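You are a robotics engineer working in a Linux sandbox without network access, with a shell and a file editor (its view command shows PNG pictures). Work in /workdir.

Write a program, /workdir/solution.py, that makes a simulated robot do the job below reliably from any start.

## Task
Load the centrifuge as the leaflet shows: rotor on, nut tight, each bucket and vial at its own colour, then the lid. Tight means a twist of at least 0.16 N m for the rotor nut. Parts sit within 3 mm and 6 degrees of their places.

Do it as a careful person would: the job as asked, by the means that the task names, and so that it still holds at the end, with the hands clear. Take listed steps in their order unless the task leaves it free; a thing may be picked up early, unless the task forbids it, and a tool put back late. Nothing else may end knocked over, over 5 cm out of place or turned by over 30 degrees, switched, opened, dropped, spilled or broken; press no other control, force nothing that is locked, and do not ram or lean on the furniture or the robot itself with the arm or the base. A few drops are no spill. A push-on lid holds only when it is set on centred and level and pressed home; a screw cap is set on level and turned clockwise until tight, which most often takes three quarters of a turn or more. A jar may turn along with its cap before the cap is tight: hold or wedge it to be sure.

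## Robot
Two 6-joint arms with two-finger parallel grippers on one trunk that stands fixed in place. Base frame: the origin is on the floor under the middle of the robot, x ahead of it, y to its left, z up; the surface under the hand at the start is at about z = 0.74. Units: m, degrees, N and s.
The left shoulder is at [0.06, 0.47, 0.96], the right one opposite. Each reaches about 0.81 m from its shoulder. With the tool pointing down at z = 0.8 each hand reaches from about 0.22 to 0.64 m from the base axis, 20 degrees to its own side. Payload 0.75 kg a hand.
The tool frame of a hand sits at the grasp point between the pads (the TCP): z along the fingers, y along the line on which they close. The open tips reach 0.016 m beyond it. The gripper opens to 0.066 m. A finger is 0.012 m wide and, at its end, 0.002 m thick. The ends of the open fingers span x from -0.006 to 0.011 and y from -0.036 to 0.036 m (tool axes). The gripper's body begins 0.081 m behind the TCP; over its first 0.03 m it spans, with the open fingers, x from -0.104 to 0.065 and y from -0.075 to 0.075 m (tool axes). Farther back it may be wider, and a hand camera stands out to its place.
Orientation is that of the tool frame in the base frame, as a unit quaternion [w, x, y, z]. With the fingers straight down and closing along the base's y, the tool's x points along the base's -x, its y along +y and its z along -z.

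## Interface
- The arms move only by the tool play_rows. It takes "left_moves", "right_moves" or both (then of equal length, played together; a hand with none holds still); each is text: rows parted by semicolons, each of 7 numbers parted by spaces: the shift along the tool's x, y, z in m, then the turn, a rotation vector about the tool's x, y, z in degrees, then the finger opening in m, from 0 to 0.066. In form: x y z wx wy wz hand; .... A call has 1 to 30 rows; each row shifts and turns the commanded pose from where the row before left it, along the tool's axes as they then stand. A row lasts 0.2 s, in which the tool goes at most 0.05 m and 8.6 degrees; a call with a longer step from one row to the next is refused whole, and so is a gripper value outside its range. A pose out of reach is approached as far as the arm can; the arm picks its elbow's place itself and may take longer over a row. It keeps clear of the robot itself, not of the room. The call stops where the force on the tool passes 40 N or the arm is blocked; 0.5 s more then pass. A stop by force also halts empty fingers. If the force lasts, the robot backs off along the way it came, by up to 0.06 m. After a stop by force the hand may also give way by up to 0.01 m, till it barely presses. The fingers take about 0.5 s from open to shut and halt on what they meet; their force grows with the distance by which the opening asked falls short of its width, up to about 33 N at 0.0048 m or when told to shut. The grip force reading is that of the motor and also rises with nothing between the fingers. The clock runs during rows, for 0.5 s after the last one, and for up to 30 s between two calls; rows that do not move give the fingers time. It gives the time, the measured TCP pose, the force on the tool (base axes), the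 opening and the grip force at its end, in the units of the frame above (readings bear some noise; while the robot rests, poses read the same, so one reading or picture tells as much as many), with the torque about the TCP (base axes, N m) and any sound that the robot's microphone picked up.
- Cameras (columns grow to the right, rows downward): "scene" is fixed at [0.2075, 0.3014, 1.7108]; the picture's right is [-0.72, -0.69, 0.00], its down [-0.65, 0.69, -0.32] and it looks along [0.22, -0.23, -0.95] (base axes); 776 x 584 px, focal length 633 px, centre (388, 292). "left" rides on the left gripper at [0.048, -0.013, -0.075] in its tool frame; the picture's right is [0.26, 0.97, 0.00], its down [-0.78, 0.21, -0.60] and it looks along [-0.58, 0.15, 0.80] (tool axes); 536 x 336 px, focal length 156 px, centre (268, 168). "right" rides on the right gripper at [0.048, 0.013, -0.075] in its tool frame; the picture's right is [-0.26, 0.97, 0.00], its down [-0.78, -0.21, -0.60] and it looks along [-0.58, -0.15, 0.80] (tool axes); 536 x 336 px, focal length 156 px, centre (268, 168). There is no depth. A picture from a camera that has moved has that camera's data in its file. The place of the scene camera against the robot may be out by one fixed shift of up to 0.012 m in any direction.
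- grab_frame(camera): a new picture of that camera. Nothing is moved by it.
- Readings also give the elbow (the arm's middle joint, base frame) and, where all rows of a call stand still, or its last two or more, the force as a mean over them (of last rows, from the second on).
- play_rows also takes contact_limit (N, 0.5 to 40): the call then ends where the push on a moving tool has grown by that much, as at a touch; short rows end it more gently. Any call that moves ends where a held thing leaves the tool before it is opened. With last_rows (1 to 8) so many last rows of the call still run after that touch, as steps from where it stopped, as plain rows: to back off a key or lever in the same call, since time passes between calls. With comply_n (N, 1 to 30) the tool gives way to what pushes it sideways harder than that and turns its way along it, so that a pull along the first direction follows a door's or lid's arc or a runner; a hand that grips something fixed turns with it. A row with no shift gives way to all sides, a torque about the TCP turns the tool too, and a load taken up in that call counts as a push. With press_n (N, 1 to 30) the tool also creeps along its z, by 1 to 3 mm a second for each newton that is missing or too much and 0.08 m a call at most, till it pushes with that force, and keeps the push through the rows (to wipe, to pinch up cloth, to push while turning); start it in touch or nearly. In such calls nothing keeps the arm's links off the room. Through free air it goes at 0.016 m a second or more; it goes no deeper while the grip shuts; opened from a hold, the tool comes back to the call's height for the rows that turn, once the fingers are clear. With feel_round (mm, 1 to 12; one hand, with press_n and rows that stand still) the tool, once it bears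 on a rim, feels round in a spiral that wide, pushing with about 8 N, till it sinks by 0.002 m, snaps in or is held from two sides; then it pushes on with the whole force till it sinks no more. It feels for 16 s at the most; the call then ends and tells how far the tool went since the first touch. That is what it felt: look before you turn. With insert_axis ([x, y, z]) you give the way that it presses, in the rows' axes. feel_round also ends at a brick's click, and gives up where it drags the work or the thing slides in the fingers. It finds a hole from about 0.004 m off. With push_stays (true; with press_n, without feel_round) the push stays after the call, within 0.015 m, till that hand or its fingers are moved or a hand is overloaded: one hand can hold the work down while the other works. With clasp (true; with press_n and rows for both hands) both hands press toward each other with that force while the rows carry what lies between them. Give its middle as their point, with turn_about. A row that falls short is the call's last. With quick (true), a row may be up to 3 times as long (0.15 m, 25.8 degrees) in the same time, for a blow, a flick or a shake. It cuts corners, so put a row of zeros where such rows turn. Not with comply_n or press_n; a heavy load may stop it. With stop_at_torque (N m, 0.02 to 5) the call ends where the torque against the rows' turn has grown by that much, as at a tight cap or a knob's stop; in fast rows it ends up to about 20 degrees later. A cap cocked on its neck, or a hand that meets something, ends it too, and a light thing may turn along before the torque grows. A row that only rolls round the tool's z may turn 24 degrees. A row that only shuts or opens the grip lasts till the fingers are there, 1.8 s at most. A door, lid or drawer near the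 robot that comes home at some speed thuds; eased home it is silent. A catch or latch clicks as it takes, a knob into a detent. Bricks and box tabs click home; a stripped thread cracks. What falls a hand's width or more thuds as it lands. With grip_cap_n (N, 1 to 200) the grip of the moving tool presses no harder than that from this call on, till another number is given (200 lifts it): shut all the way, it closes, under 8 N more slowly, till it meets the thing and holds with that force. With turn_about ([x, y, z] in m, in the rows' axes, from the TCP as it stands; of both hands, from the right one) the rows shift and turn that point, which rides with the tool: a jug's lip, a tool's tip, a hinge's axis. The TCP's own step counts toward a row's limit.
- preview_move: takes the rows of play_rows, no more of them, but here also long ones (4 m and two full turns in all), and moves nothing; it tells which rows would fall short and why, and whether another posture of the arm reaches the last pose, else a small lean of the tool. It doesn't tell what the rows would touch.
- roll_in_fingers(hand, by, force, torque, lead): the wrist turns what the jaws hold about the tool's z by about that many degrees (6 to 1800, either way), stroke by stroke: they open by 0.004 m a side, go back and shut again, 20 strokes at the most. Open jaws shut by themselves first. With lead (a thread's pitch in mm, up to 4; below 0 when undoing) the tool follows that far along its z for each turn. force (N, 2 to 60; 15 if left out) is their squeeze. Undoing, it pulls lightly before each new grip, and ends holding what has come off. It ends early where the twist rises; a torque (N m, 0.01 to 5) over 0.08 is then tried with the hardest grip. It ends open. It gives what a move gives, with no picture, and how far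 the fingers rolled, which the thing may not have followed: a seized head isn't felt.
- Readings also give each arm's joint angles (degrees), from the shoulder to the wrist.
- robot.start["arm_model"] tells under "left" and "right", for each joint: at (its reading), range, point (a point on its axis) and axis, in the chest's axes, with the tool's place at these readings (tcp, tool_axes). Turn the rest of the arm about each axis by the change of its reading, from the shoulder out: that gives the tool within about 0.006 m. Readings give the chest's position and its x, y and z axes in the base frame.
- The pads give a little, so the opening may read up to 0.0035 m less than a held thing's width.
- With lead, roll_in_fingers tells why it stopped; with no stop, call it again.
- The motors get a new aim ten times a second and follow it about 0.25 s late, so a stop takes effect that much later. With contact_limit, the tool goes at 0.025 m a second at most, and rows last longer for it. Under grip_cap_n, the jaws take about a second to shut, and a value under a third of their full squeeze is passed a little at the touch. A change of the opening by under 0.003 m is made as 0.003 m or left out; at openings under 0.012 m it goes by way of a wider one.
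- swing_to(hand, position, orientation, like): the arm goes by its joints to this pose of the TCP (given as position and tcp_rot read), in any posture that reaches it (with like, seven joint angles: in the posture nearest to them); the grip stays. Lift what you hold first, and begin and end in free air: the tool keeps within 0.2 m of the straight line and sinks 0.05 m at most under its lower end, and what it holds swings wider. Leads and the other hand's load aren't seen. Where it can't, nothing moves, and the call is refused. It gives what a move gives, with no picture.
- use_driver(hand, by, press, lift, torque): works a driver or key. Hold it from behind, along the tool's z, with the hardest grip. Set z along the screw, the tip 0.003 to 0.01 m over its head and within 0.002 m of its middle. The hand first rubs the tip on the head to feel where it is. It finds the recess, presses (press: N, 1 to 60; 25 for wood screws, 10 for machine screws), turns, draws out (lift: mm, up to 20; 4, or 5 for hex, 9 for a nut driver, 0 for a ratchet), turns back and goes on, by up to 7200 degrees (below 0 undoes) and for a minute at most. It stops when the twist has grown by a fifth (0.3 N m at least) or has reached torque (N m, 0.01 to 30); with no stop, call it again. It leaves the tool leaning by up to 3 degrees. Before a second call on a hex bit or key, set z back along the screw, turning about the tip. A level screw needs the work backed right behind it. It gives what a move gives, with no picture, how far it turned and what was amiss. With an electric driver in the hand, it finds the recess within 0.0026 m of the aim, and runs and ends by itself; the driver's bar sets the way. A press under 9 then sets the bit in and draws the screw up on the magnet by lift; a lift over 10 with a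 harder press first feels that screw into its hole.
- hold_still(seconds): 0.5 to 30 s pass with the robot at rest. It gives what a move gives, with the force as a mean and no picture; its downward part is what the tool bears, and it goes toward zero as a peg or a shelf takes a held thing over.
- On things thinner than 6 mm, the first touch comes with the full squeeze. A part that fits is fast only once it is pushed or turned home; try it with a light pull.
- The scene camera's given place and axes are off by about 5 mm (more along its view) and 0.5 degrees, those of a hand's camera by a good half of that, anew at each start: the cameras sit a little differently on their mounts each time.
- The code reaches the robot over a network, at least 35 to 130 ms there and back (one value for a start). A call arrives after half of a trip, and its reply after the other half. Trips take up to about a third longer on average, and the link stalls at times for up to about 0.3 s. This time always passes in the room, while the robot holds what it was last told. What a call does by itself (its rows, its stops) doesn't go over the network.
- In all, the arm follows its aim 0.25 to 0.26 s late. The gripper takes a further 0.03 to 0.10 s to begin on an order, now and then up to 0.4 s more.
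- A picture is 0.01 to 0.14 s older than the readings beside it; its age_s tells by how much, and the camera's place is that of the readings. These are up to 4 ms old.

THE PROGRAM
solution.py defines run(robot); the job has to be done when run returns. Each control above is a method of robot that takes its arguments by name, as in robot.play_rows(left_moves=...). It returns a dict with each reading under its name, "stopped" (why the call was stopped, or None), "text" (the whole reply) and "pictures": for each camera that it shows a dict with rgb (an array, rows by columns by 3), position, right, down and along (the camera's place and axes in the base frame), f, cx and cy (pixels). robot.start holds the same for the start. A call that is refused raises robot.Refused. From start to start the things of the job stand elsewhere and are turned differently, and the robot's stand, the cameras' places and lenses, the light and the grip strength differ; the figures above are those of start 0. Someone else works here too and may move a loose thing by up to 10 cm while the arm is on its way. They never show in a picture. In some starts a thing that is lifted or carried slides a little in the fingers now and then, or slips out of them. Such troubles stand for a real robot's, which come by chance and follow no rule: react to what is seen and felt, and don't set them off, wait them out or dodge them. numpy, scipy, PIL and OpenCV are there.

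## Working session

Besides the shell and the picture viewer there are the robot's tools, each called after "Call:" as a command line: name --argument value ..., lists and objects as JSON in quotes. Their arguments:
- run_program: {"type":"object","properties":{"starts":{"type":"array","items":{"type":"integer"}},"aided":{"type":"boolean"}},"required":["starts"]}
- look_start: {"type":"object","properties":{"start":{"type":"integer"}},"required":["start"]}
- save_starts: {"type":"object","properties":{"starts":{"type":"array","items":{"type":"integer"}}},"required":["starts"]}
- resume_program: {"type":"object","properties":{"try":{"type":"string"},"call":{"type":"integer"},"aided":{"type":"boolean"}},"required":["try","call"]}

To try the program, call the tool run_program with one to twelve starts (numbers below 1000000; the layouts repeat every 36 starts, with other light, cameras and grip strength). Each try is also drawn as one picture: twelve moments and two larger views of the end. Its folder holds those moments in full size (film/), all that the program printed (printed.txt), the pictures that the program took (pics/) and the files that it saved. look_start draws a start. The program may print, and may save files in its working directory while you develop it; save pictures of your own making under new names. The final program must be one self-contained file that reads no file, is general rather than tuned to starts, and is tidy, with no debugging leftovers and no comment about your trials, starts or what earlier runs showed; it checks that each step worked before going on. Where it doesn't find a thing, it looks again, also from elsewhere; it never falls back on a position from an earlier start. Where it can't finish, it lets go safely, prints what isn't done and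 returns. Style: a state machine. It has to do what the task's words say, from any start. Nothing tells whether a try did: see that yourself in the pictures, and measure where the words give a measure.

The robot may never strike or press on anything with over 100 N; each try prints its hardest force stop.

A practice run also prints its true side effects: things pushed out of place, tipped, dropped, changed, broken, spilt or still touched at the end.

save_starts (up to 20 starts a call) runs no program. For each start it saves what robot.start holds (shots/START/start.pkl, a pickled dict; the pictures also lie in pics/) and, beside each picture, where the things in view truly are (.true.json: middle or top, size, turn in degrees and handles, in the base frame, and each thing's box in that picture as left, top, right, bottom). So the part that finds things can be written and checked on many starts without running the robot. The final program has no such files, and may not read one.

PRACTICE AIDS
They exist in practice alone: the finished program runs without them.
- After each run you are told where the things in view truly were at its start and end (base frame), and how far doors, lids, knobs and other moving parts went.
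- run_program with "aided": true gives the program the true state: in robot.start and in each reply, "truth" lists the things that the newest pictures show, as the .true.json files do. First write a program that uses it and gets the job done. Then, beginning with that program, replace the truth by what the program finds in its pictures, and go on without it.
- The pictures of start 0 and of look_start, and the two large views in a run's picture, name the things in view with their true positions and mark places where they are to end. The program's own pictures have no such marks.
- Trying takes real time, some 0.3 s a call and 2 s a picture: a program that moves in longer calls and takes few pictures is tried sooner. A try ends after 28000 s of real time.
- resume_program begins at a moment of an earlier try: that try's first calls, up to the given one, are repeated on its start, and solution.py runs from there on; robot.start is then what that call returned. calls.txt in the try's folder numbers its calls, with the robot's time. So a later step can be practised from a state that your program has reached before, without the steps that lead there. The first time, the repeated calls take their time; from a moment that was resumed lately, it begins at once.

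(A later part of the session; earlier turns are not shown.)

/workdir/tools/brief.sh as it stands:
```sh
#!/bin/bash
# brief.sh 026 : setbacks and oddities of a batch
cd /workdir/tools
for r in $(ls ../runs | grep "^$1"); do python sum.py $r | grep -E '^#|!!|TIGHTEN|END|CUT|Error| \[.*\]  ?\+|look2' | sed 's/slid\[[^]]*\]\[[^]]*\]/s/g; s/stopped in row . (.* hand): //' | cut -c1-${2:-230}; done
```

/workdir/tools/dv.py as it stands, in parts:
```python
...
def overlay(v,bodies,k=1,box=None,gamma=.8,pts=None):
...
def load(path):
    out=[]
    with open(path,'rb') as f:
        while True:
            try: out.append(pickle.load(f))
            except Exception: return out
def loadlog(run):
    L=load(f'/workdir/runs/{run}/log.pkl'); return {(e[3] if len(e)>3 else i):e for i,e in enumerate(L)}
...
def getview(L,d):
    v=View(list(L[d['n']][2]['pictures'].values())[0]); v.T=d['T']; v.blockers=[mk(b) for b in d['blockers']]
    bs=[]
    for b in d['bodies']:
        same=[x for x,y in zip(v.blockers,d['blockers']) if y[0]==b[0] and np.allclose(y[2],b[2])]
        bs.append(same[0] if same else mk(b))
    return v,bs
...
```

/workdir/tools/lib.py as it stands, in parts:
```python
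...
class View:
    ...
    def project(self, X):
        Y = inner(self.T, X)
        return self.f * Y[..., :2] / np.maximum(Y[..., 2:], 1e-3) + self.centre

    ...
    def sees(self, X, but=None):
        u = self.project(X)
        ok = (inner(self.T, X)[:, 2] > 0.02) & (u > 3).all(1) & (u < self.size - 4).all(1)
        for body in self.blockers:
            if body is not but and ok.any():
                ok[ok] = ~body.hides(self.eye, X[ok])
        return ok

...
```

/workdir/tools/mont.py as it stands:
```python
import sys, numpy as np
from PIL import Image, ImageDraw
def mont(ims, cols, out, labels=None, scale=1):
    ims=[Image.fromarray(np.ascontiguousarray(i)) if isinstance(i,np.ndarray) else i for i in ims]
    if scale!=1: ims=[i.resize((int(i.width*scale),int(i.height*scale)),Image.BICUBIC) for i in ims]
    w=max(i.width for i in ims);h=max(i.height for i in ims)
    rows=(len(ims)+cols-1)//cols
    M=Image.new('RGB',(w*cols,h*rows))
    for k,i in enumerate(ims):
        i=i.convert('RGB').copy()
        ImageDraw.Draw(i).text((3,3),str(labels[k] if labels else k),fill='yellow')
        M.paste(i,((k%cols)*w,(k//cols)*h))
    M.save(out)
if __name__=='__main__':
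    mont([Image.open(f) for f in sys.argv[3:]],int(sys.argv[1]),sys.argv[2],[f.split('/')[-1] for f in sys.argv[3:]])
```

Call:
run_program --starts '[401,403,407,408,409,410,412,413,414,415,416,417]'

```text
start 401: the program ran to its end; ended at 944 s after 594 calls; force stops 0; side effects: none; picture: runs/029_start401/film.png
truly, at the start (base frame, m): white centrifuge middle [0.533, 0.001, 0.814], turned -90.0 degrees; rotor middle [0.6, -0.199, 0.762], turned -55.0 degrees; red bucket middle [0.482, -0.16, 0.773], turned 90.0 degrees; red vial middle [0.447, 0.148, 0.78], turned 90.0 degrees; red bucket middle [0.426, -0.255, 0.773], turned 112.0 degrees; red vial middle [0.351, 0.132, 0.78], turned -40.0 degrees; blue bucket middle [0.482, -0.225, 0.773], turned 90.0 degrees; blue vial middle [0.354, 0.252, 0.78], turned 26.0 degrees; blue bucket middle [0.34, -0.175, 0.763], turned 111.0 degrees; blue vial middle [0.447, 0.2, 0.78], turned 90.0 degrees; centrifuge lid middle [0.645, 0.244, 0.776], turned -166.0 degrees; rotor nut middle [0.412, 0.268, 0.758], turned -155.0 degrees; green kit board middle [0.51, 0.0, 0.758], turned -90.0 degrees
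truly, at the end (base frame, m): white centrifuge middle [0.534, 0.004, 0.814], turned -88.0 degrees; rotor middle [0.546, 0.004, 0.854], turned -87.0 degrees; red bucket middle [0.548, -0.036, 0.839], turned 82.0 degrees; red vial middle [0.544, 0.045, 0.85], turned 90.0 degrees; red bucket middle [0.544, 0.045, 0.839], turned 149.0 degrees; red vial middle [0.549, -0.036, 0.85], turned -60.0 degrees; blue bucket middle [0.506, 0.002, 0.839], turned 91.0 degrees; blue vial middle [0.506, 0.002, 0.85], turned -14.0 degrees; blue bucket middle [0.586, 0.006, 0.839], turned 171.0 degrees; blue vial middle [0.586, 0.005, 0.85], turned 9.0 degrees; centrifuge lid middle [0.547, 0.003, 0.883], turned 164.0 degrees; rotor nut middle [0.546, 0.004, 0.874], turned -57.0 degrees; brown mailer left front ear middle [0.368, -0.555, 0.741], turned to -0.0 degrees (shut 90.0, open 0.0); brown mailer left inner wall middle [0.465, -0.481, 0.741], turned to 0.0 degrees (shut 90.0, open 0.0); brown mailer left wall top middle [0.465, -0.515, 0.741], turned to 0.0 degrees (shut 90.0, open 0.0); brown mailer left outer wall middle [0.465, -0.55, 0.741], turned to 0.0 degrees (shut 90.0, open 0.0)
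truly, parts that move: brown mailer left front ear turns from 90 (shut) to 0 (open) degrees: -0 at the start, -0 to -0 on the way, -0 at the end; brown mailer left inner wall turns from 90 (shut) to 0 (open) degrees: 0 at the start, 0 to 0 on the way, 0 at the end; brown mailer left outer wall turns from 90 (shut) to 0 (open) degrees: 0 at the start, 0 to 0 on the way, 0 at the end; brown mailer left wall top turns from 90 (shut) to 0 (open) degrees: 0 at the start, 0 to 0 on the way, 0 at the end; brown mailer front wall turns from 90 (shut) to 0 (open) degrees: 0 at the start, 0 to 0 on the way, 0 at the end; brown mailer left back ear turns from 90 (shut) to 0 (open) degrees: 0 at the start, 0 to 0 on the way, 0 at the end

start 403: the program ran to its end; ended at 786 s after 461 calls; force stops 0; side effects: none; picture: runs/029_start403/film.png
truly, at the start (base frame, m): white centrifuge middle [0.467, 0.05, 0.814], turned -90.0 degrees; rotor middle [0.564, -0.171, 0.762], turned -138.0 degrees; red bucket middle [0.415, -0.11, 0.773], turned 90.0 degrees; red vial middle [0.383, 0.198, 0.78], turned 90.0 degrees; red bucket middle [0.29, -0.233, 0.773], turned 130.0 degrees; red vial middle [0.273, 0.203, 0.77], turned 4.0 degrees; blue bucket middle [0.365, -0.205, 0.773], turned 149.0 degrees; blue vial middle [0.309, 0.244, 0.78], turned -160.0 degrees; blue bucket middle [0.326, -0.064, 0.773], turned -100.0 degrees; blue vial middle [0.39, 0.299, 0.78], turned 106.0 degrees; centrifuge lid middle [0.545, 0.288, 0.778], turned -60.0 degrees; rotor nut middle [0.304, 0.365, 0.748], turned 115.0 degrees; green kit board middle [0.445, 0.05, 0.758], turned -90.0 degrees
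truly, at the end (base frame, m): white centrifuge middle [0.467, 0.05, 0.814], turned -90.0 degrees; rotor middle [0.48, 0.05, 0.854], turned -90.0 degrees; red bucket middle [0.48, 0.01, 0.839], turned 90.0 degrees; red vial middle [0.481, 0.01, 0.85], turned 90.0 degrees; red bucket middle [0.481, 0.09, 0.839], turned 131.0 degrees; red vial middle [0.481, 0.089, 0.85], turned 14.0 degrees; blue bucket middle [0.441, 0.05, 0.839], turned 133.0 degrees; blue vial middle [0.441, 0.049, 0.85], turned -170.0 degrees; blue bucket middle [0.52, 0.051, 0.839], turned -83.0 degrees; blue vial middle [0.52, 0.05, 0.85], turned 67.0 degrees; centrifuge lid middle [0.481, 0.049, 0.883], turned -80.0 degrees; rotor nut middle [0.48, 0.05, 0.874], turned 44.0 degrees; brown mailer left front ear middle [0.318, -0.505, 0.741], turned to -0.0 degrees (shut 90.0, open 0.0); brown mailer left wall top middle [0.415, -0.465, 0.741], turned to 0.0 degrees (shut 90.0, open 0.0); brown mailer left inner wall middle [0.415, -0.431, 0.741], turned to 0.0 degrees (shut 90.0, open 0.0); brown mailer left outer wall middle [0.415, -0.5, 0.741], turned to 0.0 degrees (shut 90.0, open 0.0)
truly, parts that move: brown mailer left front ear turns from 90 (shut) to 0 (open) degrees: -0 at the start, -0 to -0 on the way, -0 at the end; brown mailer left wall top turns from 90 (shut) to 0 (open) degrees: 0 at the start, 0 to 0 on the way, 0 at the end; brown mailer left inner wall turns from 90 (shut) to 0 (open) degrees: 0 at the start, 0 to 0 on the way, 0 at the end; brown mailer left outer wall turns from 90 (shut) to 0 (open) degrees: 0 at the start, 0 to 0 on the way, 0 at the end; brown mailer front wall turns from 90 (shut) to 0 (open) degrees: 0 at the start, 0 to 0 on the way, 0 at the end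; brown mailer right front ear turns from 90 (shut) to 0 (open) degrees: -0 at the start, -0 to -0 on the way, -0 at the end

start 407: the program ran to its end; ended at 774 s after 460 calls; force stops 0; side effects: none; picture: runs/029_start407/film.png
truly, at the start (base frame, m): white centrifuge middle [0.477, 0.106, 0.814], turned -96.0 degrees; rotor middle [0.566, -0.099, 0.762], turned -158.0 degrees; red bucket middle [0.408, -0.047, 0.773], turned 84.0 degrees; red vial middle [0.408, 0.262, 0.78], turned 84.0 degrees; red bucket middle [0.323, -0.167, 0.773], turned -8.0 degrees; red vial middle [0.318, 0.287, 0.78], turned -111.0 degrees; blue bucket middle [0.379, -0.168, 0.773], turned -8.0 degrees; blue vial middle [0.288, 0.349, 0.748], turned 80.0 degrees; blue bucket middle [0.284, -0.026, 0.773], turned -95.0 degrees; blue vial middle [0.414, 0.314, 0.78], turned 84.0 degrees; centrifuge lid middle [0.544, 0.311, 0.778], turned 84.0 degrees; rotor nut middle [0.349, 0.367, 0.758], turned -156.0 degrees; green kit board middle [0.454, 0.109, 0.758], turned -96.0 degrees; sample label middle [0.536, -0.285, 0.815], turned -90.0 degrees; green lead middle [0.589, 0.495, 0.743]; label feeder middle [0.571, -0.285, 0.777], turned -90.0 degrees
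truly, at the end (base frame, m): white centrifuge middle [0.477, 0.106, 0.814], turned -96.0 degrees; rotor middle [0.489, 0.105, 0.854], turned -95.0 degrees; red bucket middle [0.486, 0.066, 0.839], turned 27.0 degrees; red vial middle [0.486, 0.066, 0.85], turned 64.0 degrees; red bucket middle [0.494, 0.146, 0.839], turned 13.0 degrees; red vial middle [0.494, 0.146, 0.85], turned -111.0 degrees; blue bucket middle [0.45, 0.109, 0.839], turned 94.0 degrees; blue vial middle [0.45, 0.109, 0.85], turned -17.0 degrees; blue bucket middle [0.529, 0.102, 0.839], turned -64.0 degrees; blue vial middle [0.53, 0.102, 0.85], turned 74.0 degrees; centrifuge lid middle [0.49, 0.104, 0.883], turned 64.0 degrees; rotor nut middle [0.489, 0.105, 0.874], turned -166.0 degrees; brown mailer left front ear middle [0.318, -0.455, 0.741], turned to -0.0 degrees (shut 90.0, open 0.0); brown mailer left outer wall middle [0.415, -0.45, 0.741], turned to 0.0 degrees (shut 90.0, open 0.0); brown mailer left wall top middle [0.415, -0.415, 0.741], turned to 0.0 degrees (shut 90.0, open 0.0); brown mailer left inner wall middle [0.415, -0.381, 0.741], turned to 0.0 degrees (shut 90.0, open 0.0)
truly, parts that move: brown mailer left inner wall turns from 90 (shut) to 0 (open) degrees: 0 at the start, 0 to 0 on the way, 0 at the end; brown mailer left front ear turns from 90 (shut) to 0 (open) degrees: -0 at the start, -0 to -0 on the way, -0 at the end; brown mailer left outer wall turns from 90 (shut) to 0 (open) degrees: 0 at the start, 0 to 0 on the way, 0 at the end; brown mailer left wall top turns from 90 (shut) to 0 (open) degrees: 0 at the start, 0 to 0 on the way, 0 at the end; brown mailer front wall turns from 90 (shut) to 0 (open) degrees: 0 at the start, 0 to 0 on the way,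 0 at the end; brown mailer right outer wall turns from 90 (shut) to 0 (open) degrees: 0 at the start, 0 to 0 on the way, 0 at the end; brown mailer right front ear turns from 90 (shut) to 0 (open) degrees: -0 at the start, -0 to -0 on the way, -0 at the end

start 408: the program ran to its end; ended at 720 s after 451 calls; force stops 0; side effects: none; picture: runs/029_start408/film.png
truly, at the start (base frame, m): white centrifuge middle [0.482, -0.04, 0.814], turned -89.0 degrees; rotor middle [0.55, -0.239, 0.762], turned -54.0 degrees; red bucket middle [0.431, -0.2, 0.773], turned 91.0 degrees; red vial middle [0.396, 0.107, 0.78], turned 91.0 degrees; red bucket middle [0.359, -0.329, 0.773], turned -101.0 degrees; red vial middle [0.285, 0.085, 0.77], turned 122.0 degrees; blue bucket middle [0.432, -0.265, 0.773], turned 91.0 degrees; blue vial middle [0.288, 0.137, 0.77], turned -10.0 degrees; blue bucket middle [0.385, -0.172, 0.773], turned 8.0 degrees; blue vial middle [0.395, 0.159, 0.78], turned 91.0 degrees; centrifuge lid middle [0.525, 0.172, 0.778], turned 91.0 degrees; rotor nut middle [0.311, 0.198, 0.758], turned 130.0 degrees; green kit board middle [0.459, -0.04, 0.758], turned -89.0 degrees
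truly, at the end (base frame, m): white centrifuge middle [0.482, -0.04, 0.814], turned -89.0 degrees; rotor middle [0.494, -0.04, 0.854], turned -87.0 degrees; red bucket middle [0.491, 0.0, 0.839], turned 127.0 degrees; red vial middle [0.491, -0.001, 0.85], turned 93.0 degrees; red bucket middle [0.497, -0.079, 0.839], turned -97.0 degrees; red vial middle [0.497, -0.078, 0.85], turned 92.0 degrees; blue bucket middle [0.454, -0.042, 0.839], turned 104.0 degrees; blue vial middle [0.536, -0.038, 0.85], turned -47.0 degrees; blue bucket middle [0.535, -0.038, 0.839], turned -30.0 degrees; blue vial middle [0.454, -0.042, 0.85], turned 80.0 degrees; centrifuge lid middle [0.495, -0.04, 0.883], turned 70.0 degrees; rotor nut middle [0.494, -0.04, 0.874], turned -161.0 degrees; sample label middle [0.536, -0.435, 0.815], turned -90.0 degrees; brown mailer left inner wall middle [0.415, -0.531, 0.741], turned to 0.0 degrees (shut 90.0, open 0.0); brown mailer left front ear middle [0.318, -0.605, 0.741], turned to -0.0 degrees (shut 90.0, open 0.0); brown mailer left wall top middle [0.415, -0.565, 0.741], turned to 0.0 degrees (shut 90.0, open 0.0)
truly, parts that move: brown mailer left inner wall turns from 90 (shut) to 0 (open) degrees: 0 at the start, 0 to 0 on the way, 0 at the end; brown mailer left front ear turns from 90 (shut) to 0 (open) degrees: -0 at the start, -0 to -0 on the way, -0 at the end; brown mailer left wall top turns from 90 (shut) to 0 (open) degrees: 0 at the start, 0 to 0 on the way, 0 at the end; brown mailer left outer wall turns from 90 (shut) to 0 (open) degrees: 0 at the start, 0 to 0 on the way, 0 at the end; brown mailer front wall turns from 90 (shut) to 0 (open) degrees: 0 at the start, 0 to 0 on the way, 0 at the end

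start 409: the program ran to its end; ended at 851 s after 521 calls; force stops 0; side effects: none; picture: runs/029_start409/film.png
truly, at the start (base frame, m): white centrifuge middle [0.483, 0.058, 0.814], turned -92.0 degrees; rotor middle [0.571, -0.161, 0.762], turned -37.0 degrees; red bucket middle [0.452, -0.096, 0.773], turned 120.0 degrees; red vial middle [0.348, 0.166, 0.78], turned -154.0 degrees; red bucket middle [0.322, -0.233, 0.773], turned -74.0 degrees; red vial middle [0.292, 0.225, 0.77], turned -126.0 degrees; blue bucket middle [0.421, -0.164, 0.773], turned 88.0 degrees; blue vial middle [0.328, 0.285, 0.78], turned -112.0 degrees; blue bucket middle [0.266, -0.131, 0.753], turned 104.0 degrees; blue vial middle [0.406, 0.261, 0.78], turned 88.0 degrees; centrifuge lid middle [0.56, 0.284, 0.778], turned -79.0 degrees; rotor nut middle [0.423, 0.347, 0.758], turned 144.0 degrees; green kit board middle [0.46, 0.059, 0.758], turned -92.0 degrees; sample label middle [0.536, -0.335, 0.815], turned -90.0 degrees; label feeder middle [0.571, -0.335, 0.777], turned -90.0 degrees; brown mailer left inner wall middle [0.415, -0.431, 0.741], turned to 0.0 degrees (shut 90.0, open 0.0)
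truly, at the end (base frame, m): white centrifuge middle [0.483, 0.058, 0.814], turned -92.0 degrees; rotor middle [0.495, 0.058, 0.854], turned 86.0 degrees; red bucket middle [0.492, 0.017, 0.839], turned 109.0 degrees; red vial middle [0.493, 0.017, 0.85], turned -164.0 degrees; red bucket middle [0.498, 0.098, 0.839], turned -65.0 degrees; red vial middle [0.498, 0.098, 0.85], turned -125.0 degrees; blue bucket middle [0.535, 0.055, 0.839], turned 138.0 degrees; blue vial middle [0.454, 0.061, 0.85], turned -122.0 degrees; blue bucket middle [0.455, 0.061, 0.839], turned -174.0 degrees; blue vial middle [0.535, 0.056, 0.85], turned 59.0 degrees; centrifuge lid middle [0.497, 0.057, 0.883], turned -100.0 degrees; rotor nut middle [0.495, 0.058, 0.874], turned 95.0 degrees; brown mailer left front ear middle [0.318, -0.505, 0.741], turned to -0.0 degrees (shut 90.0, open 0.0); brown mailer left wall top middle [0.415, -0.465, 0.741], turned to 0.0 degrees (shut 90.0, open 0.0); brown mailer left inner wall middle [0.415, -0.431, 0.741], turned to 0.0 degrees (shut 90.0, open 0.0); brown mailer left outer wall middle [0.415, -0.5, 0.741], turned to 0.0 degrees (shut 90.0, open 0.0)
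truly, parts that move: brown mailer left inner wall turns from 90 (shut) to 0 (open) degrees: 0 at the start, 0 to 0 on the way, 0 at the end; brown mailer left front ear turns from 90 (shut) to 0 (open) degrees: -0 at the start, -0 to -0 on the way, -0 at the end; brown mailer left wall top turns from 90 (shut) to 0 (open) degrees: 0 at the start, 0 to 0 on the way, 0 at the end; brown mailer left outer wall turns from 90 (shut) to 0 (open) degrees: 0 at the start, 0 to 0 on the way, 0 at the end; brown mailer back wall turns from 90 (shut) to 0 (open) degrees: -0 at the start, -0 to -0 on the way, -0 at the end

start 410: the program ran to its end; ended at 739 s after 438 calls; force stops 0; side effects: none; picture: runs/029_start410/film.png
truly, at the start (base frame, m): white centrifuge middle [0.468, 0.05, 0.814], turned -90.0 degrees; rotor middle [0.554, -0.154, 0.762], turned -42.0 degrees; red bucket middle [0.415, -0.11, 0.773], turned 90.0 degrees; red vial middle [0.402, 0.176, 0.78], turned 11.0 degrees; red bucket middle [0.315, -0.19, 0.773], turned -153.0 degrees; red vial middle [0.309, 0.214, 0.78], turned 105.0 degrees; blue bucket middle [0.411, -0.247, 0.773], turned -44.0 degrees; blue vial middle [0.333, 0.25, 0.78], turned 90.0 degrees; blue bucket middle [0.293, -0.096, 0.773], turned 153.0 degrees; blue vial middle [0.383, 0.25, 0.78], turned 90.0 degrees; centrifuge lid middle [0.607, 0.283, 0.776], turned -65.0 degrees; rotor nut middle [0.355, 0.344, 0.758], turned 149.0 degrees; green kit board middle [0.445, 0.05, 0.758], turned -90.0 degrees; sample label middle [0.536, -0.335, 0.815], turned -90.0 degrees; label feeder middle [0.571, -0.335, 0.777], turned -90.0 degrees; brown mailer left inner wall middle [0.415, -0.431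, 0.741], turned to 0.0 degrees (shut 90.0, open 0.0)
truly, at the end (base frame, m): white centrifuge middle [0.467, 0.05, 0.814], turned -90.0 degrees; rotor middle [0.48, 0.05, 0.854], turned 93.0 degrees; red bucket middle [0.481, 0.01, 0.839], turned 94.0 degrees; red vial middle [0.481, 0.011, 0.85], turned 1.0 degrees; red bucket middle [0.478, 0.09, 0.839], turned -132.0 degrees; red vial middle [0.478, 0.09, 0.85], turned 115.0 degrees; blue bucket middle [0.441, 0.048, 0.839], turned -5.0 degrees; blue vial middle [0.441, 0.048, 0.85], turned 80.0 degrees; blue bucket middle [0.52, 0.052, 0.839], turned -152.0 degrees; blue vial middle [0.519, 0.051, 0.85], turned 109.0 degrees; centrifuge lid middle [0.48, 0.05, 0.883], turned -115.0 degrees; rotor nut middle [0.48, 0.05, 0.874], turned 179.0 degrees; brown mailer left front ear middle [0.318, -0.505, 0.741], turned to -0.0 degrees (shut 90.0, open 0.0); brown mailer left wall top middle [0.415, -0.465, 0.741], turned to 0.0 degrees (shut 90.0, open 0.0); brown mailer left inner wall middle [0.415, -0.431, 0.741], turned to 0.0 degrees (shut 90.0, open 0.0); brown mailer left outer wall middle [0.415, -0.5, 0.741], turned to 0.0 degrees (shut 90.0, open 0.0)
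truly, parts that move: brown mailer left inner wall turns from 90 (shut) to 0 (open) degrees: 0 at the start, 0 to 0 on the way, 0 at the end; brown mailer left front ear turns from 90 (shut) to 0 (open) degrees: -0 at the start, -0 to -0 on the way, -0 at the end; brown mailer left wall top turns from 90 (shut) to 0 (open) degrees: 0 at the start, 0 to 0 on the way, 0 at the end; brown mailer left outer wall turns from 90 (shut) to 0 (open) degrees: 0 at the start, 0 to 0 on the way, 0 at the end; brown mailer front wall turns from 90 (shut) to 0 (open) degrees: 0 at the start, 0 to 0 on the way, 0 at the end

start 412: the program ran to its end; ended at 833 s after 513 calls; force stops 0; side effects: none; picture: runs/029_start412/film.png
truly, at the start (base frame, m): white centrifuge middle [0.523, 0.109, 0.814], turned -85.0 degrees; rotor middle [0.629, -0.109, 0.762], turned 120.0 degrees; red bucket middle [0.485, -0.055, 0.773], turned 95.0 degrees; red vial middle [0.426, 0.249, 0.78], turned 95.0 degrees; red bucket middle [0.41, -0.196, 0.773], turned 154.0 degrees; red vial middle [0.349, 0.227, 0.78], turned 53.0 degrees; blue bucket middle [0.491, -0.15, 0.773], turned 70.0 degrees; blue vial middle [0.339, 0.284, 0.78], turned 1.0 degrees; blue bucket middle [0.361, -0.053, 0.773], turned 47.0 degrees; blue vial middle [0.422, 0.301, 0.78], turned 95.0 degrees; centrifuge lid middle [0.585, 0.344, 0.778], turned -164.0 degrees; rotor nut middle [0.367, 0.393, 0.758], turned 149.0 degrees; green kit board middle [0.501, 0.107, 0.758], turned -85.0 degrees; sample label middle [0.586, -0.285, 0.815], turned -90.0 degrees; label feeder middle [0.621, -0.285, 0.777], turned -90.0 degrees; brown mailer left inner wall middle [0.465, -0.381, 0.741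], turned to 0.0 degrees (shut 90.0, open 0.0)
truly, at the end (base frame, m): white centrifuge middle [0.523, 0.109, 0.814], turned -85.0 degrees; rotor middle [0.536, 0.11, 0.854], turned 95.0 degrees; red bucket middle [0.54, 0.071, 0.839], turned 48.0 degrees; red vial middle [0.54, 0.071, 0.85], turned 85.0 degrees; red bucket middle [0.533, 0.15, 0.839], turned 175.0 degrees; red vial middle [0.533, 0.15, 0.85], turned 30.0 degrees; blue bucket middle [0.575, 0.114, 0.839], turned 130.0 degrees; blue vial middle [0.496, 0.106, 0.85], turned 0.0 degrees; blue bucket middle [0.496, 0.106, 0.839], turned 16.0 degrees; blue vial middle [0.575, 0.114, 0.85], turned 62.0 degrees; centrifuge lid middle [0.536, 0.111, 0.883], turned 176.0 degrees; rotor nut middle [0.536, 0.11, 0.874], turned 80.0 degrees; brown mailer left front ear middle [0.368, -0.455, 0.741], turned to -0.0 degrees (shut 90.0, open 0.0); brown mailer front wall middle [0.367, -0.59, 0.741], turned to 0.0 degrees (shut 90.0, open 0.0); brown mailer left outer wall middle [0.465, -0.45, 0.741], turned to 0.0 degrees (shut 90.0, open 0.0); brown mailer left wall top middle [0.465, -0.415, 0.741], turned to 0.0 degrees (shut 90.0, open 0.0)
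truly, parts that move: brown mailer left inner wall turns from 90 (shut) to 0 (open) degrees: 0 at the start, 0 to 0 on the way, 0 at the end; brown mailer left front ear turns from 90 (shut) to 0 (open) degrees: -0 at the start, -0 to -0 on the way, -0 at the end; brown mailer front wall turns from 90 (shut) to 0 (open) degrees: 0 at the start, 0 to 0 on the way, 0 at the end; brown mailer left outer wall turns from 90 (shut) to 0 (open) degrees: 0 at the start, 0 to 0 on the way, 0 at the end; brown mailer left wall top turns from 90 (shut) to 0 (open) degrees: 0 at the start, 0 to 0 on the way, 0 at the end; brown mailer left back ear turns from 90 (shut) to 0 (open) degrees: 0 at the start, 0 to 0 on the way, 0 at the end; brown mailer right front ear turns from 90 (shut) to 0 (open) degrees: -0 at the start, -0 to -0 on the way, -0 at the end

start 413: the program ran to its end; ended at 660 s after 417 calls; force stops 0; side effects: none; picture: runs/029_start413/film.png
truly, at the start (base frame, m): white centrifuge middle [0.496, 0.194, 0.814], turned -90.0 degrees; rotor middle [0.563, -0.005, 0.762], turned -55.0 degrees; red bucket middle [0.445, 0.034, 0.773], turned 90.0 degrees; red vial middle [0.411, 0.342, 0.78], turned 90.0 degrees; red bucket middle [0.327, -0.09, 0.773], turned -39.0 degrees; red vial middle [0.361, 0.341, 0.78], turned 90.0 degrees; blue bucket middle [0.409, -0.061, 0.773], turned -143.0 degrees; blue vial middle [0.299, 0.363, 0.77], turned 136.0 degrees; blue bucket middle [0.334, 0.051, 0.773], turned -57.0 degrees; blue vial middle [0.41, 0.394, 0.78], turned 90.0 degrees; centrifuge lid middle [0.54, 0.406, 0.778], turned 90.0 degrees; rotor nut middle [0.333, 0.458, 0.758], turned -105.0 degrees; green kit board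 middle [0.474, 0.194, 0.758], turned -90.0 degrees; sample label middle [0.536, -0.235, 0.815], turned -90.0 degrees; green lead middle [0.589, 0.545, 0.743]; label feeder middle [0.571, -0.235, 0.777], turned -90.0 degrees
truly, at the end (base frame, m): white centrifuge middle [0.496, 0.194, 0.814], turned -90.0 degrees; rotor middle [0.509, 0.195, 0.854], turned -90.0 degrees; red bucket middle [0.51, 0.155, 0.839], turned 91.0 degrees; red vial middle [0.51, 0.155, 0.85], turned 80.0 degrees; red bucket middle [0.509, 0.235, 0.839], turned -20.0 degrees; red vial middle [0.509, 0.235, 0.85], turned 80.0 degrees; blue bucket middle [0.469, 0.195, 0.839], turned -112.0 degrees; blue vial middle [0.469, 0.195, 0.85], turned 126.0 degrees; blue bucket middle [0.549, 0.195, 0.839], turned -29.0 degrees; blue vial middle [0.55, 0.195, 0.85], turned 70.0 degrees; centrifuge lid middle [0.511, 0.194, 0.883], turned 70.0 degrees; rotor nut middle [0.509, 0.195, 0.874], turned -127.0 degrees; brown mailer right front ear middle [0.318, -0.675, 0.741], turned to -0.0 degrees (shut 90.0, open 0.0); brown mailer front wall middle [0.317, -0.54, 0.741], turned to 0.0 degrees (shut 90.0, open 0.0); brown mailer right outer wall middle [0.415, -0.68, 0.741], turned to 0.0 degrees (shut 90.0, open 0.0); brown mailer right wall top middle [0.415, -0.715, 0.741], turned to 0.0 degrees (shut 90.0, open 0.0)
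truly, parts that move: brown mailer left front ear turns from 90 (shut) to 0 (open) degrees: -0 at the start, -0 to -0 on the way, -0 at the end; brown mailer front wall turns from 90 (shut) to 0 (open) degrees: 0 at the start, 0 to 0 on the way, 0 at the end; brown mailer left outer wall turns from 90 (shut) to 0 (open) degrees: 0 at the start, 0 to 0 on the way, 0 at the end; brown mailer left inner wall turns from 90 (shut) to 0 (open) degrees: 0 at the start, 0 to 0 on the way, 0 at the end; brown mailer left wall top turns from 90 (shut) to 0 (open) degrees: 0 at the start, 0 to 0 on the way, 0 at the end; brown mailer right front ear turns from 90 (shut) to 0 (open) degrees: -0 at the start, -0 to -0 on the way, -0 at the end; brown mailer right outer wall turns from 90 (shut) to 0 (open) degrees: 0 at the start, 0 to 0 on the way, 0 at the end; brown mailer right inner wall turns from 90 (shut) to 0 (open) degrees: 0 at the start, 0 to 0 on the way, 0 at the end

start 414: the program ran to its end; ended at 743 s after 442 calls; force stops 0; side effects: none; picture: runs/029_start414/film.png
truly, at the start (base frame, m): white centrifuge middle [0.456, 0.156, 0.814], turned -85.0 degrees; rotor middle [0.537, -0.038, 0.762], turned -50.0 degrees; red bucket middle [0.416, -0.008, 0.773], turned 95.0 degrees; red vial middle [0.359, 0.296, 0.78], turned 95.0 degrees; red bucket middle [0.36, -0.078, 0.773], turned 95.0 degrees; red vial middle [0.29, 0.266, 0.78], turned 151.0 degrees; blue bucket middle [0.421, -0.073, 0.773], turned 95.0 degrees; blue vial middle [0.285, 0.364, 0.78], turned 175.0 degrees; blue bucket middle [0.354, -0.013, 0.773], turned 95.0 degrees; blue vial middle [0.315, 0.441, 0.78], turned -144.0 degrees; centrifuge lid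 middle [0.484, 0.37, 0.778], turned 95.0 degrees; rotor nut middle [0.265, 0.454, 0.748], turned 90.0 degrees; green kit board middle [0.433, 0.154, 0.758], turned -85.0 degrees; sample label middle [0.486, -0.235, 0.815], turned -90.0 degrees; label feeder middle [0.521, -0.235, 0.777], turned -90.0 degrees; green lead middle [0.539, 0.545, 0.743]
truly, at the end (base frame, m): white centrifuge middle [0.456, 0.156, 0.814], turned -85.0 degrees; rotor middle [0.468, 0.157, 0.854], turned -83.0 degrees; red bucket middle [0.473, 0.118, 0.839], turned 85.0 degrees; red vial middle [0.473, 0.118, 0.85], turned 75.0 degrees; red bucket middle [0.464, 0.196, 0.839], turned 127.0 degrees; red vial middle [0.464, 0.196, 0.85], turned 160.0 degrees; blue bucket middle [0.429, 0.152, 0.839], turned 105.0 degrees; blue vial middle [0.429, 0.152, 0.85], turned 165.0 degrees; blue bucket middle [0.507, 0.162, 0.839], turned 114.0 degrees; blue vial middle [0.507, 0.161, 0.85], turned -174.0 degrees; centrifuge lid middle [0.469, 0.156, 0.883], turned 71.0 degrees; rotor nut middle [0.468, 0.157, 0.874], turned -129.0 degrees; brown mailer right front ear middle [0.268, -0.675, 0.741], turned to -0.0 degrees (shut 90.0, open 0.0); brown mailer front wall middle [0.267, -0.54, 0.741], turned to 0.0 degrees (shut 90.0, open 0.0); brown mailer right outer wall middle [0.365, -0.68, 0.741], turned to 0.0 degrees (shut 90.0, open 0.0); brown mailer right wall top middle [0.365, -0.715, 0.741], turned to 0.0 degrees (shut 90.0, open 0.0)
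truly, parts that move: brown mailer left front ear turns from 90 (shut) to 0 (open) degrees: -0 at the start, -0 to -0 on the way, -0 at the end; brown mailer front wall turns from 90 (shut) to 0 (open) degrees: 0 at the start, 0 to 0 on the way, 0 at the end; brown mailer left outer wall turns from 90 (shut) to 0 (open) degrees: 0 at the start, 0 to 0 on the way, 0 at the end; brown mailer left inner wall turns from 90 (shut) to 0 (open) degrees: 0 at the start, 0 to 0 on the way, 0 at the end; brown mailer left wall top turns from 90 (shut) to 0 (open) degrees: 0 at the start, 0 to 0 on the way, 0 at the end; brown mailer left back ear turns from 90 (shut) to 0 (open) degrees: 0 at the start, 0 to 0 on the way, 0 at the end; brown mailer back wall turns from 90 (shut) to 0 (open) degrees: -0 at the start, -0 to -0 on the way, -0 at the end; brown mailer right outer wall turns from 90 (shut) to 0 (open) degrees: 0 at the start, 0 to 0 on the way, 0 at the end

start 415: the program ran to its end; ended at 1267 s after 493 calls; force stops 0; side effects: none; picture: runs/029_start415/film.png
truly, at the start (base frame, m): white centrifuge middle [0.452, -0.091, 0.814], turned -86.0 degrees; rotor middle [0.531, -0.287, 0.762], turned -51.0 degrees; red bucket middle [0.41, -0.255, 0.773], turned 94.0 degrees; red vial middle [0.405, 0.05, 0.759], turned 138.0 degrees; red bucket middle [0.289, -0.378, 0.773], turned -79.0 degrees; red vial middle [0.373, 0.012, 0.758], turned -84.0 degrees; blue bucket middle [0.401, -0.39, 0.773], turned 154.0 degrees; blue vial middle [0.318, 0.133, 0.78], turned -81.0 degrees; blue bucket middle [0.306, -0.267, 0.773], turned 129.0 degrees; blue vial middle [0.386, 0.122, 0.78], turned -78.0 degrees; centrifuge lid middle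 [0.517, 0.116, 0.778], turned -175.0 degrees; rotor nut middle [0.34, 0.199, 0.758], turned -131.0 degrees; green kit board middle [0.43, -0.093, 0.758], turned -86.0 degrees; sample label middle [0.486, -0.485, 0.815], turned -90.0 degrees; label feeder middle [0.521, -0.485, 0.777], turned -90.0 degrees
truly, at the end (base frame, m): white centrifuge middle [0.452, -0.091, 0.814], turned -86.0 degrees; rotor middle [0.464, -0.091, 0.854], turned -87.0 degrees; red bucket middle [0.462, -0.051, 0.839], turned 122.0 degrees; red vial middle [0.405, 0.05, 0.759], turned 138.0 degrees; red bucket middle [0.467, -0.131, 0.839], turned -8.0 degrees; red vial middle [0.373, 0.012, 0.758], turned -84.0 degrees; blue bucket middle [0.504, -0.09, 0.839], turned 173.0 degrees; blue vial middle [0.317, 0.133, 0.78], turned -81.0 degrees; blue bucket middle [0.424, -0.093, 0.839], turned 129.0 degrees; blue vial middle [0.386, 0.122, 0.78], turned -78.0 degrees; centrifuge lid middle [0.517, 0.116, 0.778], turned -175.0 degrees; rotor nut middle [0.465, -0.091, 0.874], turned -94.0 degrees; sample label middle [0.486, -0.485, 0.815], turned -90.0 degrees; brown mailer left inner wall middle [0.365, -0.581, 0.741], turned to 0.0 degrees (shut 90.0, open 0.0); label feeder middle [0.521, -0.485, 0.777], turned -90.0 degrees; brown mailer left wall top middle [0.365, -0.615, 0.741], turned to 0.0 degrees (shut 90.0, open 0.0)
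truly, parts that move: brown mailer left inner wall turns from 90 (shut) to 0 (open) degrees: 0 at the start, 0 to 0 on the way, 0 at the end; brown mailer left wall top turns from 90 (shut) to 0 (open) degrees: 0 at the start, 0 to 0 on the way, 0 at the end; brown mailer left outer wall turns from 90 (shut) to 0 (open) degrees: 0 at the start, 0 to 0 on the way, 0 at the end; brown mailer left front ear turns from 90 (shut) to 0 (open) degrees: -0 at the start, -0 to -0 on the way, -0 at the end; brown mailer left back ear turns from 90 (shut) to 0 (open) degrees: 0 at the start, 0 to 0 on the way, 0 at the end
Not done, as a part is not to be found. Not in place: blue vial, blue vial, red vial, red vial, lid.

start 416: the program ran to its end; ended at 727 s after 445 calls; force stops 0; side effects: none; picture: runs/029_start416/film.png
truly, at the start (base frame, m): white centrifuge middle [0.489, 0.065, 0.814], turned -94.0 degrees; rotor middle [0.597, -0.161, 0.762], turned 142.0 degrees; red bucket middle [0.458, -0.118, 0.773], turned 83.0 degrees; red vial middle [0.415, 0.219, 0.78], turned 86.0 degrees; red bucket middle [0.36, -0.151, 0.773], turned 86.0 degrees; red vial middle [0.328, 0.209, 0.78], turned 98.0 degrees; blue bucket middle [0.423, -0.225, 0.773], turned 10.0 degrees; blue vial middle [0.348, 0.322, 0.78], turned 113.0 degrees; blue bucket middle [0.306, -0.084, 0.773], turned 132.0 degrees; blue vial middle [0.419, 0.271, 0.78], turned 86.0 degrees; centrifuge lid middle [0.549, 0.273, 0.778], turned 86.0 degrees; rotor nut middle [0.431, 0.348, 0.758], turned 85.0 degrees; green kit board middle [0.467, 0.067, 0.758], turned -94.0 degrees; sample label middle [0.536, -0.335, 0.815], turned -90.0 degrees; label feeder middle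 [0.571, -0.335, 0.777], turned -90.0 degrees
truly, at the end (base frame, m): white centrifuge middle [0.489, 0.065, 0.814], turned -94.0 degrees; rotor middle [0.502, 0.065, 0.854], turned -91.0 degrees; red bucket middle [0.502, 0.024, 0.839], turned 75.0 degrees; red vial middle [0.502, 0.024, 0.85], turned 86.0 degrees; red bucket middle [0.503, 0.105, 0.839], turned 107.0 degrees; red vial middle [0.504, 0.105, 0.85], turned 96.0 degrees; blue bucket middle [0.463, 0.065, 0.839], turned -10.0 degrees; blue vial middle [0.463, 0.066, 0.85], turned 93.0 degrees; blue bucket middle [0.542, 0.064, 0.839], turned 171.0 degrees; blue vial middle [0.542, 0.064, 0.85], turned 86.0 degrees; centrifuge lid middle [0.503, 0.065, 0.883], turned 66.0 degrees; rotor nut middle [0.502, 0.065, 0.874], turned 76.0 degrees; brown mailer left front ear middle [0.318, -0.505, 0.741], turned to -0.0 degrees (shut 90.0, open 0.0); brown mailer left inner wall middle [0.415, -0.431, 0.741], turned to 0.0 degrees (shut 90.0, open 0.0); brown mailer left wall top middle [0.415, -0.465, 0.741], turned to 0.0 degrees (shut 90.0, open 0.0); brown mailer left outer wall middle [0.415, -0.5, 0.741], turned to 0.0 degrees (shut 90.0, open 0.0)
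truly, parts that move: brown mailer left front ear turns from 90 (shut) to 0 (open) degrees: -0 at the start, -0 to -0 on the way, -0 at the end; brown mailer left wall top turns from 90 (shut) to 0 (open) degrees: 0 at the start, 0 to 0 on the way, 0 at the end; brown mailer left inner wall turns from 90 (shut) to 0 (open) degrees: 0 at the start, 0 to 0 on the way, 0 at the end; brown mailer left outer wall turns from 90 (shut) to 0 (open) degrees: 0 at the start, 0 to 0 on the way, 0 at the end; brown mailer front wall turns from 90 (shut) to 0 (open) degrees: 0 at the start, 0 to 0 on the way, 0 at the end

start 417: the program ran to its end; ended at 736 s after 448 calls; force stops 0; side effects: none; picture: runs/029_start417/film.png
truly, at the start (base frame, m): white centrifuge middle [0.493, 0.067, 0.814], turned -94.0 degrees; rotor middle [0.544, -0.137, 0.762], turned -59.0 degrees; red bucket middle [0.43, -0.089, 0.773], turned 86.0 degrees; red vial middle [0.474, 0.218, 0.78], turned 35.0 degrees; red bucket middle [0.296, -0.18, 0.773], turned 157.0 degrees; red vial middle [0.357, 0.188, 0.78], turned 73.0 degrees; blue bucket middle [0.391, -0.216, 0.773], turned 57.0 degrees; blue vial middle [0.366, 0.313, 0.78], turned 137.0 degrees; blue bucket middle [0.37, -0.055, 0.773], turned -70.0 degrees; blue vial middle [0.475, 0.316, 0.78], turned 73.0 degrees; centrifuge lid middle [0.615, 0.293, 0.777], turned -2.0 degrees; rotor nut middle [0.365, 0.363, 0.758], turned -88.0 degrees; green kit board middle [0.471, 0.069, 0.758], turned -94.0 degrees; sample label middle [0.536, -0.335, 0.815], turned -90.0 degrees; label feeder middle [0.571, -0.335, 0.777], turned -90.0 degrees; brown mailer left inner wall middle [0.415, -0.431, 0.741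], turned to 0.0 degrees (shut 90.0, open 0.0)
truly, at the end (base frame, m): white centrifuge middle [0.493, 0.067, 0.814], turned -94.0 degrees; rotor middle [0.506, 0.067, 0.854], turned -93.0 degrees; red bucket middle [0.503, 0.027, 0.839], turned 66.0 degrees; red vial middle [0.503, 0.027, 0.85], turned 24.0 degrees; red bucket middle [0.507, 0.107, 0.839], turned -173.0 degrees; red vial middle [0.507, 0.107, 0.85], turned 83.0 degrees; blue bucket middle [0.466, 0.069, 0.839], turned -3.0 degrees; blue vial middle [0.466, 0.069, 0.85], turned 119.0 degrees; blue bucket middle [0.546, 0.064, 0.839], turned -79.0 degrees; blue vial middle [0.545, 0.064, 0.85], turned 53.0 degrees; centrifuge lid middle [0.506, 0.066, 0.883], turned -52.0 degrees; rotor nut middle [0.506, 0.066, 0.874], turned -69.0 degrees; brown mailer left front ear middle [0.318, -0.505, 0.741], turned to -0.0 degrees (shut 90.0, open 0.0); brown mailer left wall top middle [0.415, -0.465, 0.741], turned to 0.0 degrees (shut 90.0, open 0.0); brown mailer left outer wall middle [0.415, -0.5, 0.741], turned to 0.0 degrees (shut 90.0, open 0.0); brown mailer left inner wall middle [0.415, -0.431, 0.741], turned to 0.0 degrees (shut 90.0, open 0.0)
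truly, parts that move: brown mailer left inner wall turns from 90 (shut) to 0 (open) degrees: 0 at the start, 0 to 0 on the way, 0 at the end; brown mailer left front ear turns from 90 (shut) to 0 (open) degrees: -0 at the start, -0 to -0 on the way, -0 at the end; brown mailer left wall top turns from 90 (shut) to 0 (open) degrees: 0 at the start, 0 to 0 on the way, 0 at the end; brown mailer left outer wall turns from 90 (shut) to 0 (open) degrees: 0 at the start, 0 to 0 on the way, 0 at the end; brown mailer front wall turns from 90 (shut) to 0 (open) degrees: 0 at the start, 0 to 0 on the way, 0 at the end
```

```bash
cd /workdir/tools && ./brief.sh 029 260
```

```text
# 029_start401
103 TIGHTEN stop@328 stop@334
594 END real 1566 of 1716 []
# 029_start403
92 TIGHTEN stop@192 stop@203
461 END real 1319 of 1447 []
# 029_start407
93 TIGHTEN stop@183 stop@195
460 END real 1226 of 1351 []
# 029_start408
66 TIGHTEN stop@193 stop@200
451 END real 1246 of 1346 []
# 029_start409
86 TIGHTEN stop@202 stop@208
521 END real 1350 of 1502 []
# 029_start410
14 rotor R30/3.6  - [rotor[ 109 -204 12] t0 d0] + []
16 SURVEY  - [] + [rotor[ 84 -220 12] t0 d483]
83 TIGHTEN stop@184 stop@191
438 END real 1192 of 1325 ['a part is no
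# 029_start412
86 TIGHTEN stop@196 stop@202
210 blue bucket L23/1.7 !!214: the blue bucket is not where it was
216 SURVEY  - [blue bucket[-154 -148 23] t0 d400] + [blue bucket[-127 -217 13] t83 d530]
513 END real 1336 of 1508 ['the blue buc
# 029_start413
74 TIGHTEN stop@171 stop@178
417 END real 1058 of 1182 []
# 029_start414
60 rotor nut t1 L-45/9.6 STAGE  - [blue vial[-94 301 20] t0 d519] + [blue vial[-96 297 30] t0 d741]
107 TIGHTEN stop@202 stop@207
442 END real 1223 of 1357 []
# 029_start415
0 SURVEY  - [] + [red vial[ 26 -136 11] t84 d374]
16 rotor R7/0.2  - [red vial[ 26 -136 11] t84 d374] + [] (0.2 0.3 18) (0.3 -0.3 -0)
87 TIGHTEN stop@182 stop@189
191 SURVEY  - [] + [red vial[ 25 -136 11] t84 d402]
233 red bucket R15/0.4  - [red vial[ 25 -136 11] t84 d402] + [] (0.1 -0.2 28) (-0.6 0.0 4)
493 END real 1564 of 1984 ['a part is no
# 029_start416
83 TIGHTEN stop@193 stop@200
445 END real 1185 of 1310 []
# 029_start417
88 TIGHTEN stop@198 stop@204
344 red vial L23/1.2  - [lid[128 234 26] t7 d494] + [] (0.5 -0.2 36) (-0.7 0.2 2)
393 blue vial L7/0.3 s (-0.5 -0.1 35) (-0.5 -0.3 3)  - [] + [lid[129 235 26] t6 d499]
448 END real 1169 of 1275 []
```

```bash
cd /workdir && sed -n '1,30p' runs/029_start415/trace.txt | cut -c1-260 | sed 's/  */ /g'; sed -n '/^28[0-9] == choose/,/^340/p' runs/029_start415/trace.txt | cut -c1-160 | sed 's/  */ /g' | head -60
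```

```text
 0 == survey t0 
 3 stock - [] + ['rotor[ 89. -199. 12.] t0 d552', 'blue bucket[-134. -165. 23.] t0 d544', 'blue bucket[ -47. -294. 23.] t0 d535', 'red bucket[-158. -274. 23.] t0 d533', 'red bucket[ -29. -159. 23.] t0 d503', 'rotor nut[-70. 297. 8.] t1 d494', '
 5 == search t4 
 7 look 121/127 d[-7.8 -5.4 1.4]3.5
 7 stock - [] + []
 9 look 196/198 d[-0.8 1.4 0.6]0.5
 9 stock - [] + []
 12 look 94/110 d[-12.3 -5.7 5.3]2.3
 12 stock - [] + []
 14 look 131/152 d[ 1.2 -6.1 -4.6]1.6
 14 stock - [] + []
 16 look 162/186 d[ 0.4 -0.4 1.4]0.3
 16 stock - [] + ['red vial[ 26. -136. 11.] t84 d374']
 16 == choose t39 
 16 == approach t39 rotor[ 89. -200. 12.] t0 d611
 16 plan right lean 7 cost 0.2 op46 [35. 0. 93.] 0.0 True
 18 look 55/56 d[0.5 0.1 0. ]0.2
 18 stock - ['red vial[ 26. -136. 11.] t84 d374'] + []
 18 == grasp t48 
 19 move err [-0.6 -0.5 -1.2] 0.3 F [2.2 0.1 2.9] tq0.02 op46.0
 20 look 51/51 d[ 0.8 0.4 -0.6]0.3 rotor 470/503 [ 0.4 -0.2 0. ]0.1 z0.0
 21 move err [-0.2 1. -0.8] 0.5 F [-0.4 -0.6 4.6] tq0.05 op46.0
 22 look 47/47 d[ 0.2 -0.1 0.2]0.1 rotor 390/426 [-0. -0. 0.]0.0 z0.0
 24 look 41/41 d[-0.1 -0. 0.1]0.0 rotor 384/415 [-0.1 0.1 0. ]0.1 z0.0
 25 move err [-0.8 -0.3 -4.4] 0.8 F [ 2.4 0.8 -9.7] tq-0.03 op31.0
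 26 look 27/27 d[-0.4 0.2 0.1]0.1
 26 held 369/417 372/417[-0.1 -0.1 0. ][ 0.1 -0.4 0. ]
 26 == insert t55 
 28 look 177/249 d[-1.1 -0.5 1.5]0.3
 28 held 382/417 386/417[-0.1 -0.1 -0. ][ 0.1 -0.4 0.1] off[-4.2 -0.1 53.7]t0.6
281 == choose t538 
281 == approach t538 blue bucket[-135. -166. 23.] t0 d584
281 plan right lean 7 cost 0.1 op43 [-5.2 -0.3 66. ] 0.005 True
283 look 180/200 d[-0.6 -0.7 0.1]0.5
283 stock - [] + []
283 == grasp t544 
284 move err [ 1.5 -1.3 0.6] 0.1 F [-0.1 0.9 4.1] tq0.00 op42.6
285 look 133/173 d[-0.3 0. -0.2]0.2 bucket 109/131 [-0.3 -0.1 0. ]0.0 z-0.0
286 move err [0.5 0.1 0.6] 0.3 F [0.9 1.3 3.7] tq0.08 op42.6
287 look 113/157 d[-0.3 0.2 -0.5]0.1 bucket 108/140 [-0.3 -0. 0. ]0.0 z-0.0
289 look 94/137 d[-0.1 0. -0.1]0.0 bucket 99/133 [ 0.2 -0.3 0. ]0.0 z-0.0
290 move err [-0.3 0.7 0.9] 0.2 F [ 1.8 0.9 -7.4] tq0.04 op27.9
291 look 126/141 d[-0. 0.1 1. ]0.2
291 held 98/133 105/134[ 0.1 0.2 -0.1][-0.2 0.2 0. ]
291 == insert t552 
293 look 363/384 d[-0.4 0.3 -0.5]0.3 rotor 208/225 [-0. 0.2 -0. ]1.9 z93.0
293 held 98/133 100/133[0.2 0.2 0. ][-0.2 0.3 0. ] off[-3.3 0.1 60.9]t1.3
294 move err [-1.4 2.1 -0.4] 0.2 F [ 9.9 10.6 -1.3] tq-0.02 op27.9
295 look 338/373 d[-0. -0. -0.2]0.1 rotor 213/229 [0. 0.1 0. ]0.0 z93.0
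295 held 96/133 99/133[0.2 0.2 0. ][-0.2 0.3 0. ] off[-1.4 2.1 52.4]t0.2
296 move err [ 0.8 -0.4 -1.8] 0.2 F [0.5 1.7 3.6] tq0.00 op27.9
297 move err [ 0.8 -1.2 -0.7] 0.4 F [ 1.1 -0.4 3.7] tq-0.07 op27.9
298 look 526/583 d[0.1 0.1 0. ]0.0
298 held 91/133 94/134[0.2 0.2 0. ][-0.2 0.3 0. ] off[ 0.7 -1.4 39.3]t0.4
299 STAB err [-0.1 -0.9 -1.5] 0.1 F [2. 1.1 2.9] tq-0.01 op27.9
300 look 476/552 d[0.1 0.1 0.1]0.0
300 held 76/113 76/113[-0. 0.1 -0.1][-0.1 0. 0. ] off[ 0.2 -0.9 26.8]t0.3
301 STAB err [-0.6 -0.7 -0.1] 0.3 F [0.9 0.6 3.5] tq-0.02 op27.9
302 look 333/417 d[ 0.3 -0. -0.2]0.1
302 held 65/90 65/90[0. 0. 0.][-0. 0. 0.] off[-0.2 -0.8 4.5]t0.2
302 == release t564 
304 move err [-0.2 -0.5 0.8] 0.1 F [ 2.9 3. -4.9] tq0.01 op35.9
304 == check t568 blue bucket[-5. 1. 89.] t0 d833
305 look 517/589 d[-0.3 -0. 0.3]0.1 bucket 73/84 [-0.1 -0.5 -1.1]0.3 z64.9
305 == choose t568 
305 == survey t568 
309 stock - [] + []
309 == review t574 
312 look 551/578 d[ 0.6 -0.3 0.8]0.3
312 == search t586 
316 look 150/155 d[ 0.4 -0.3 -0.1]0.2
316 stock - [] + []
318 look 197/200 d[-0.4 0.2 0. ]0.2
318 stock - [] + []
321 look 127/136 d[-1. 0. 0.2]0.4
321 stock - [] + []
323 look 162/185 d[ 0.5 -0.4 -0.6]0.3
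323 stock - [] + []
325 look 195/218 d[-0.5 -0.9 1.5]0.3
325 stock - [] + []
327 look 101/113 d[ 0.7 1.2 -1.9]0.4
327 stock - [] + []
329 look 31/37 d[-0.8 -0. -0.1]0.1
329 stock - [] + []
331 look 55/56 d[ 0.4 -0.3 0.4]0.2
331 stock - [] + []
333 look 119/153 d[0.1 0.2 1.1]0.2
333 stock - [] + []
335 look 132/136 d[ 1.3 0.1 -2.6]0.3
335 stock - [] + []
```

```bash
cd /workdir && sed -n '2p' runs/029_start415/trace.txt | sed 's/  */ /g'; cd tools && python - <<'EOF'
from dv import *
run='029_start415'
L=loadlog(run); V={d['n']:d for d in load(f'/workdir/runs/{run}/views.pkl')}
ims=[]
X=np.array([[-.014,.144,.008],[-.05,.109,.008]])
for n,d in V.items():
    if n in (3,7,9) or 305<n<350:
        v,bs=getview(L,d); u=v.project(X)
        if v.sees(X).any():
            c=u.mean(0); ims.append((n,overlay(v,[],4,(c[0]-45,c[1]-40,c[0]+45,c[1]+40),1.0)))
mont([i for _,i in ims],4,'/workdir/view/a.png',[n for n,_ in ims])
EOF
```

```text
 3 stock - [] + ['rotor[ 89. -199. 12.] t0 d552', 'blue bucket[-134. -165. 23.] t0 d544', 'blue bucket[ -47. -294. 23.] t0 d535', 'red bucket[-158. -274. 23.] t0 d533', 'red bucket[ -29. -159. 23.] t0 d503', 'rotor nut[-70. 297. 8.] t1 d494', 'blue vial[-29. 217. 30.] t0 d451', 'red vial[-16. 145. 9.] t87 d451', 'lid[101. 203. 27.] t2 d383', 'blue vial[-97. 233. 30.] t0 d382']
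```

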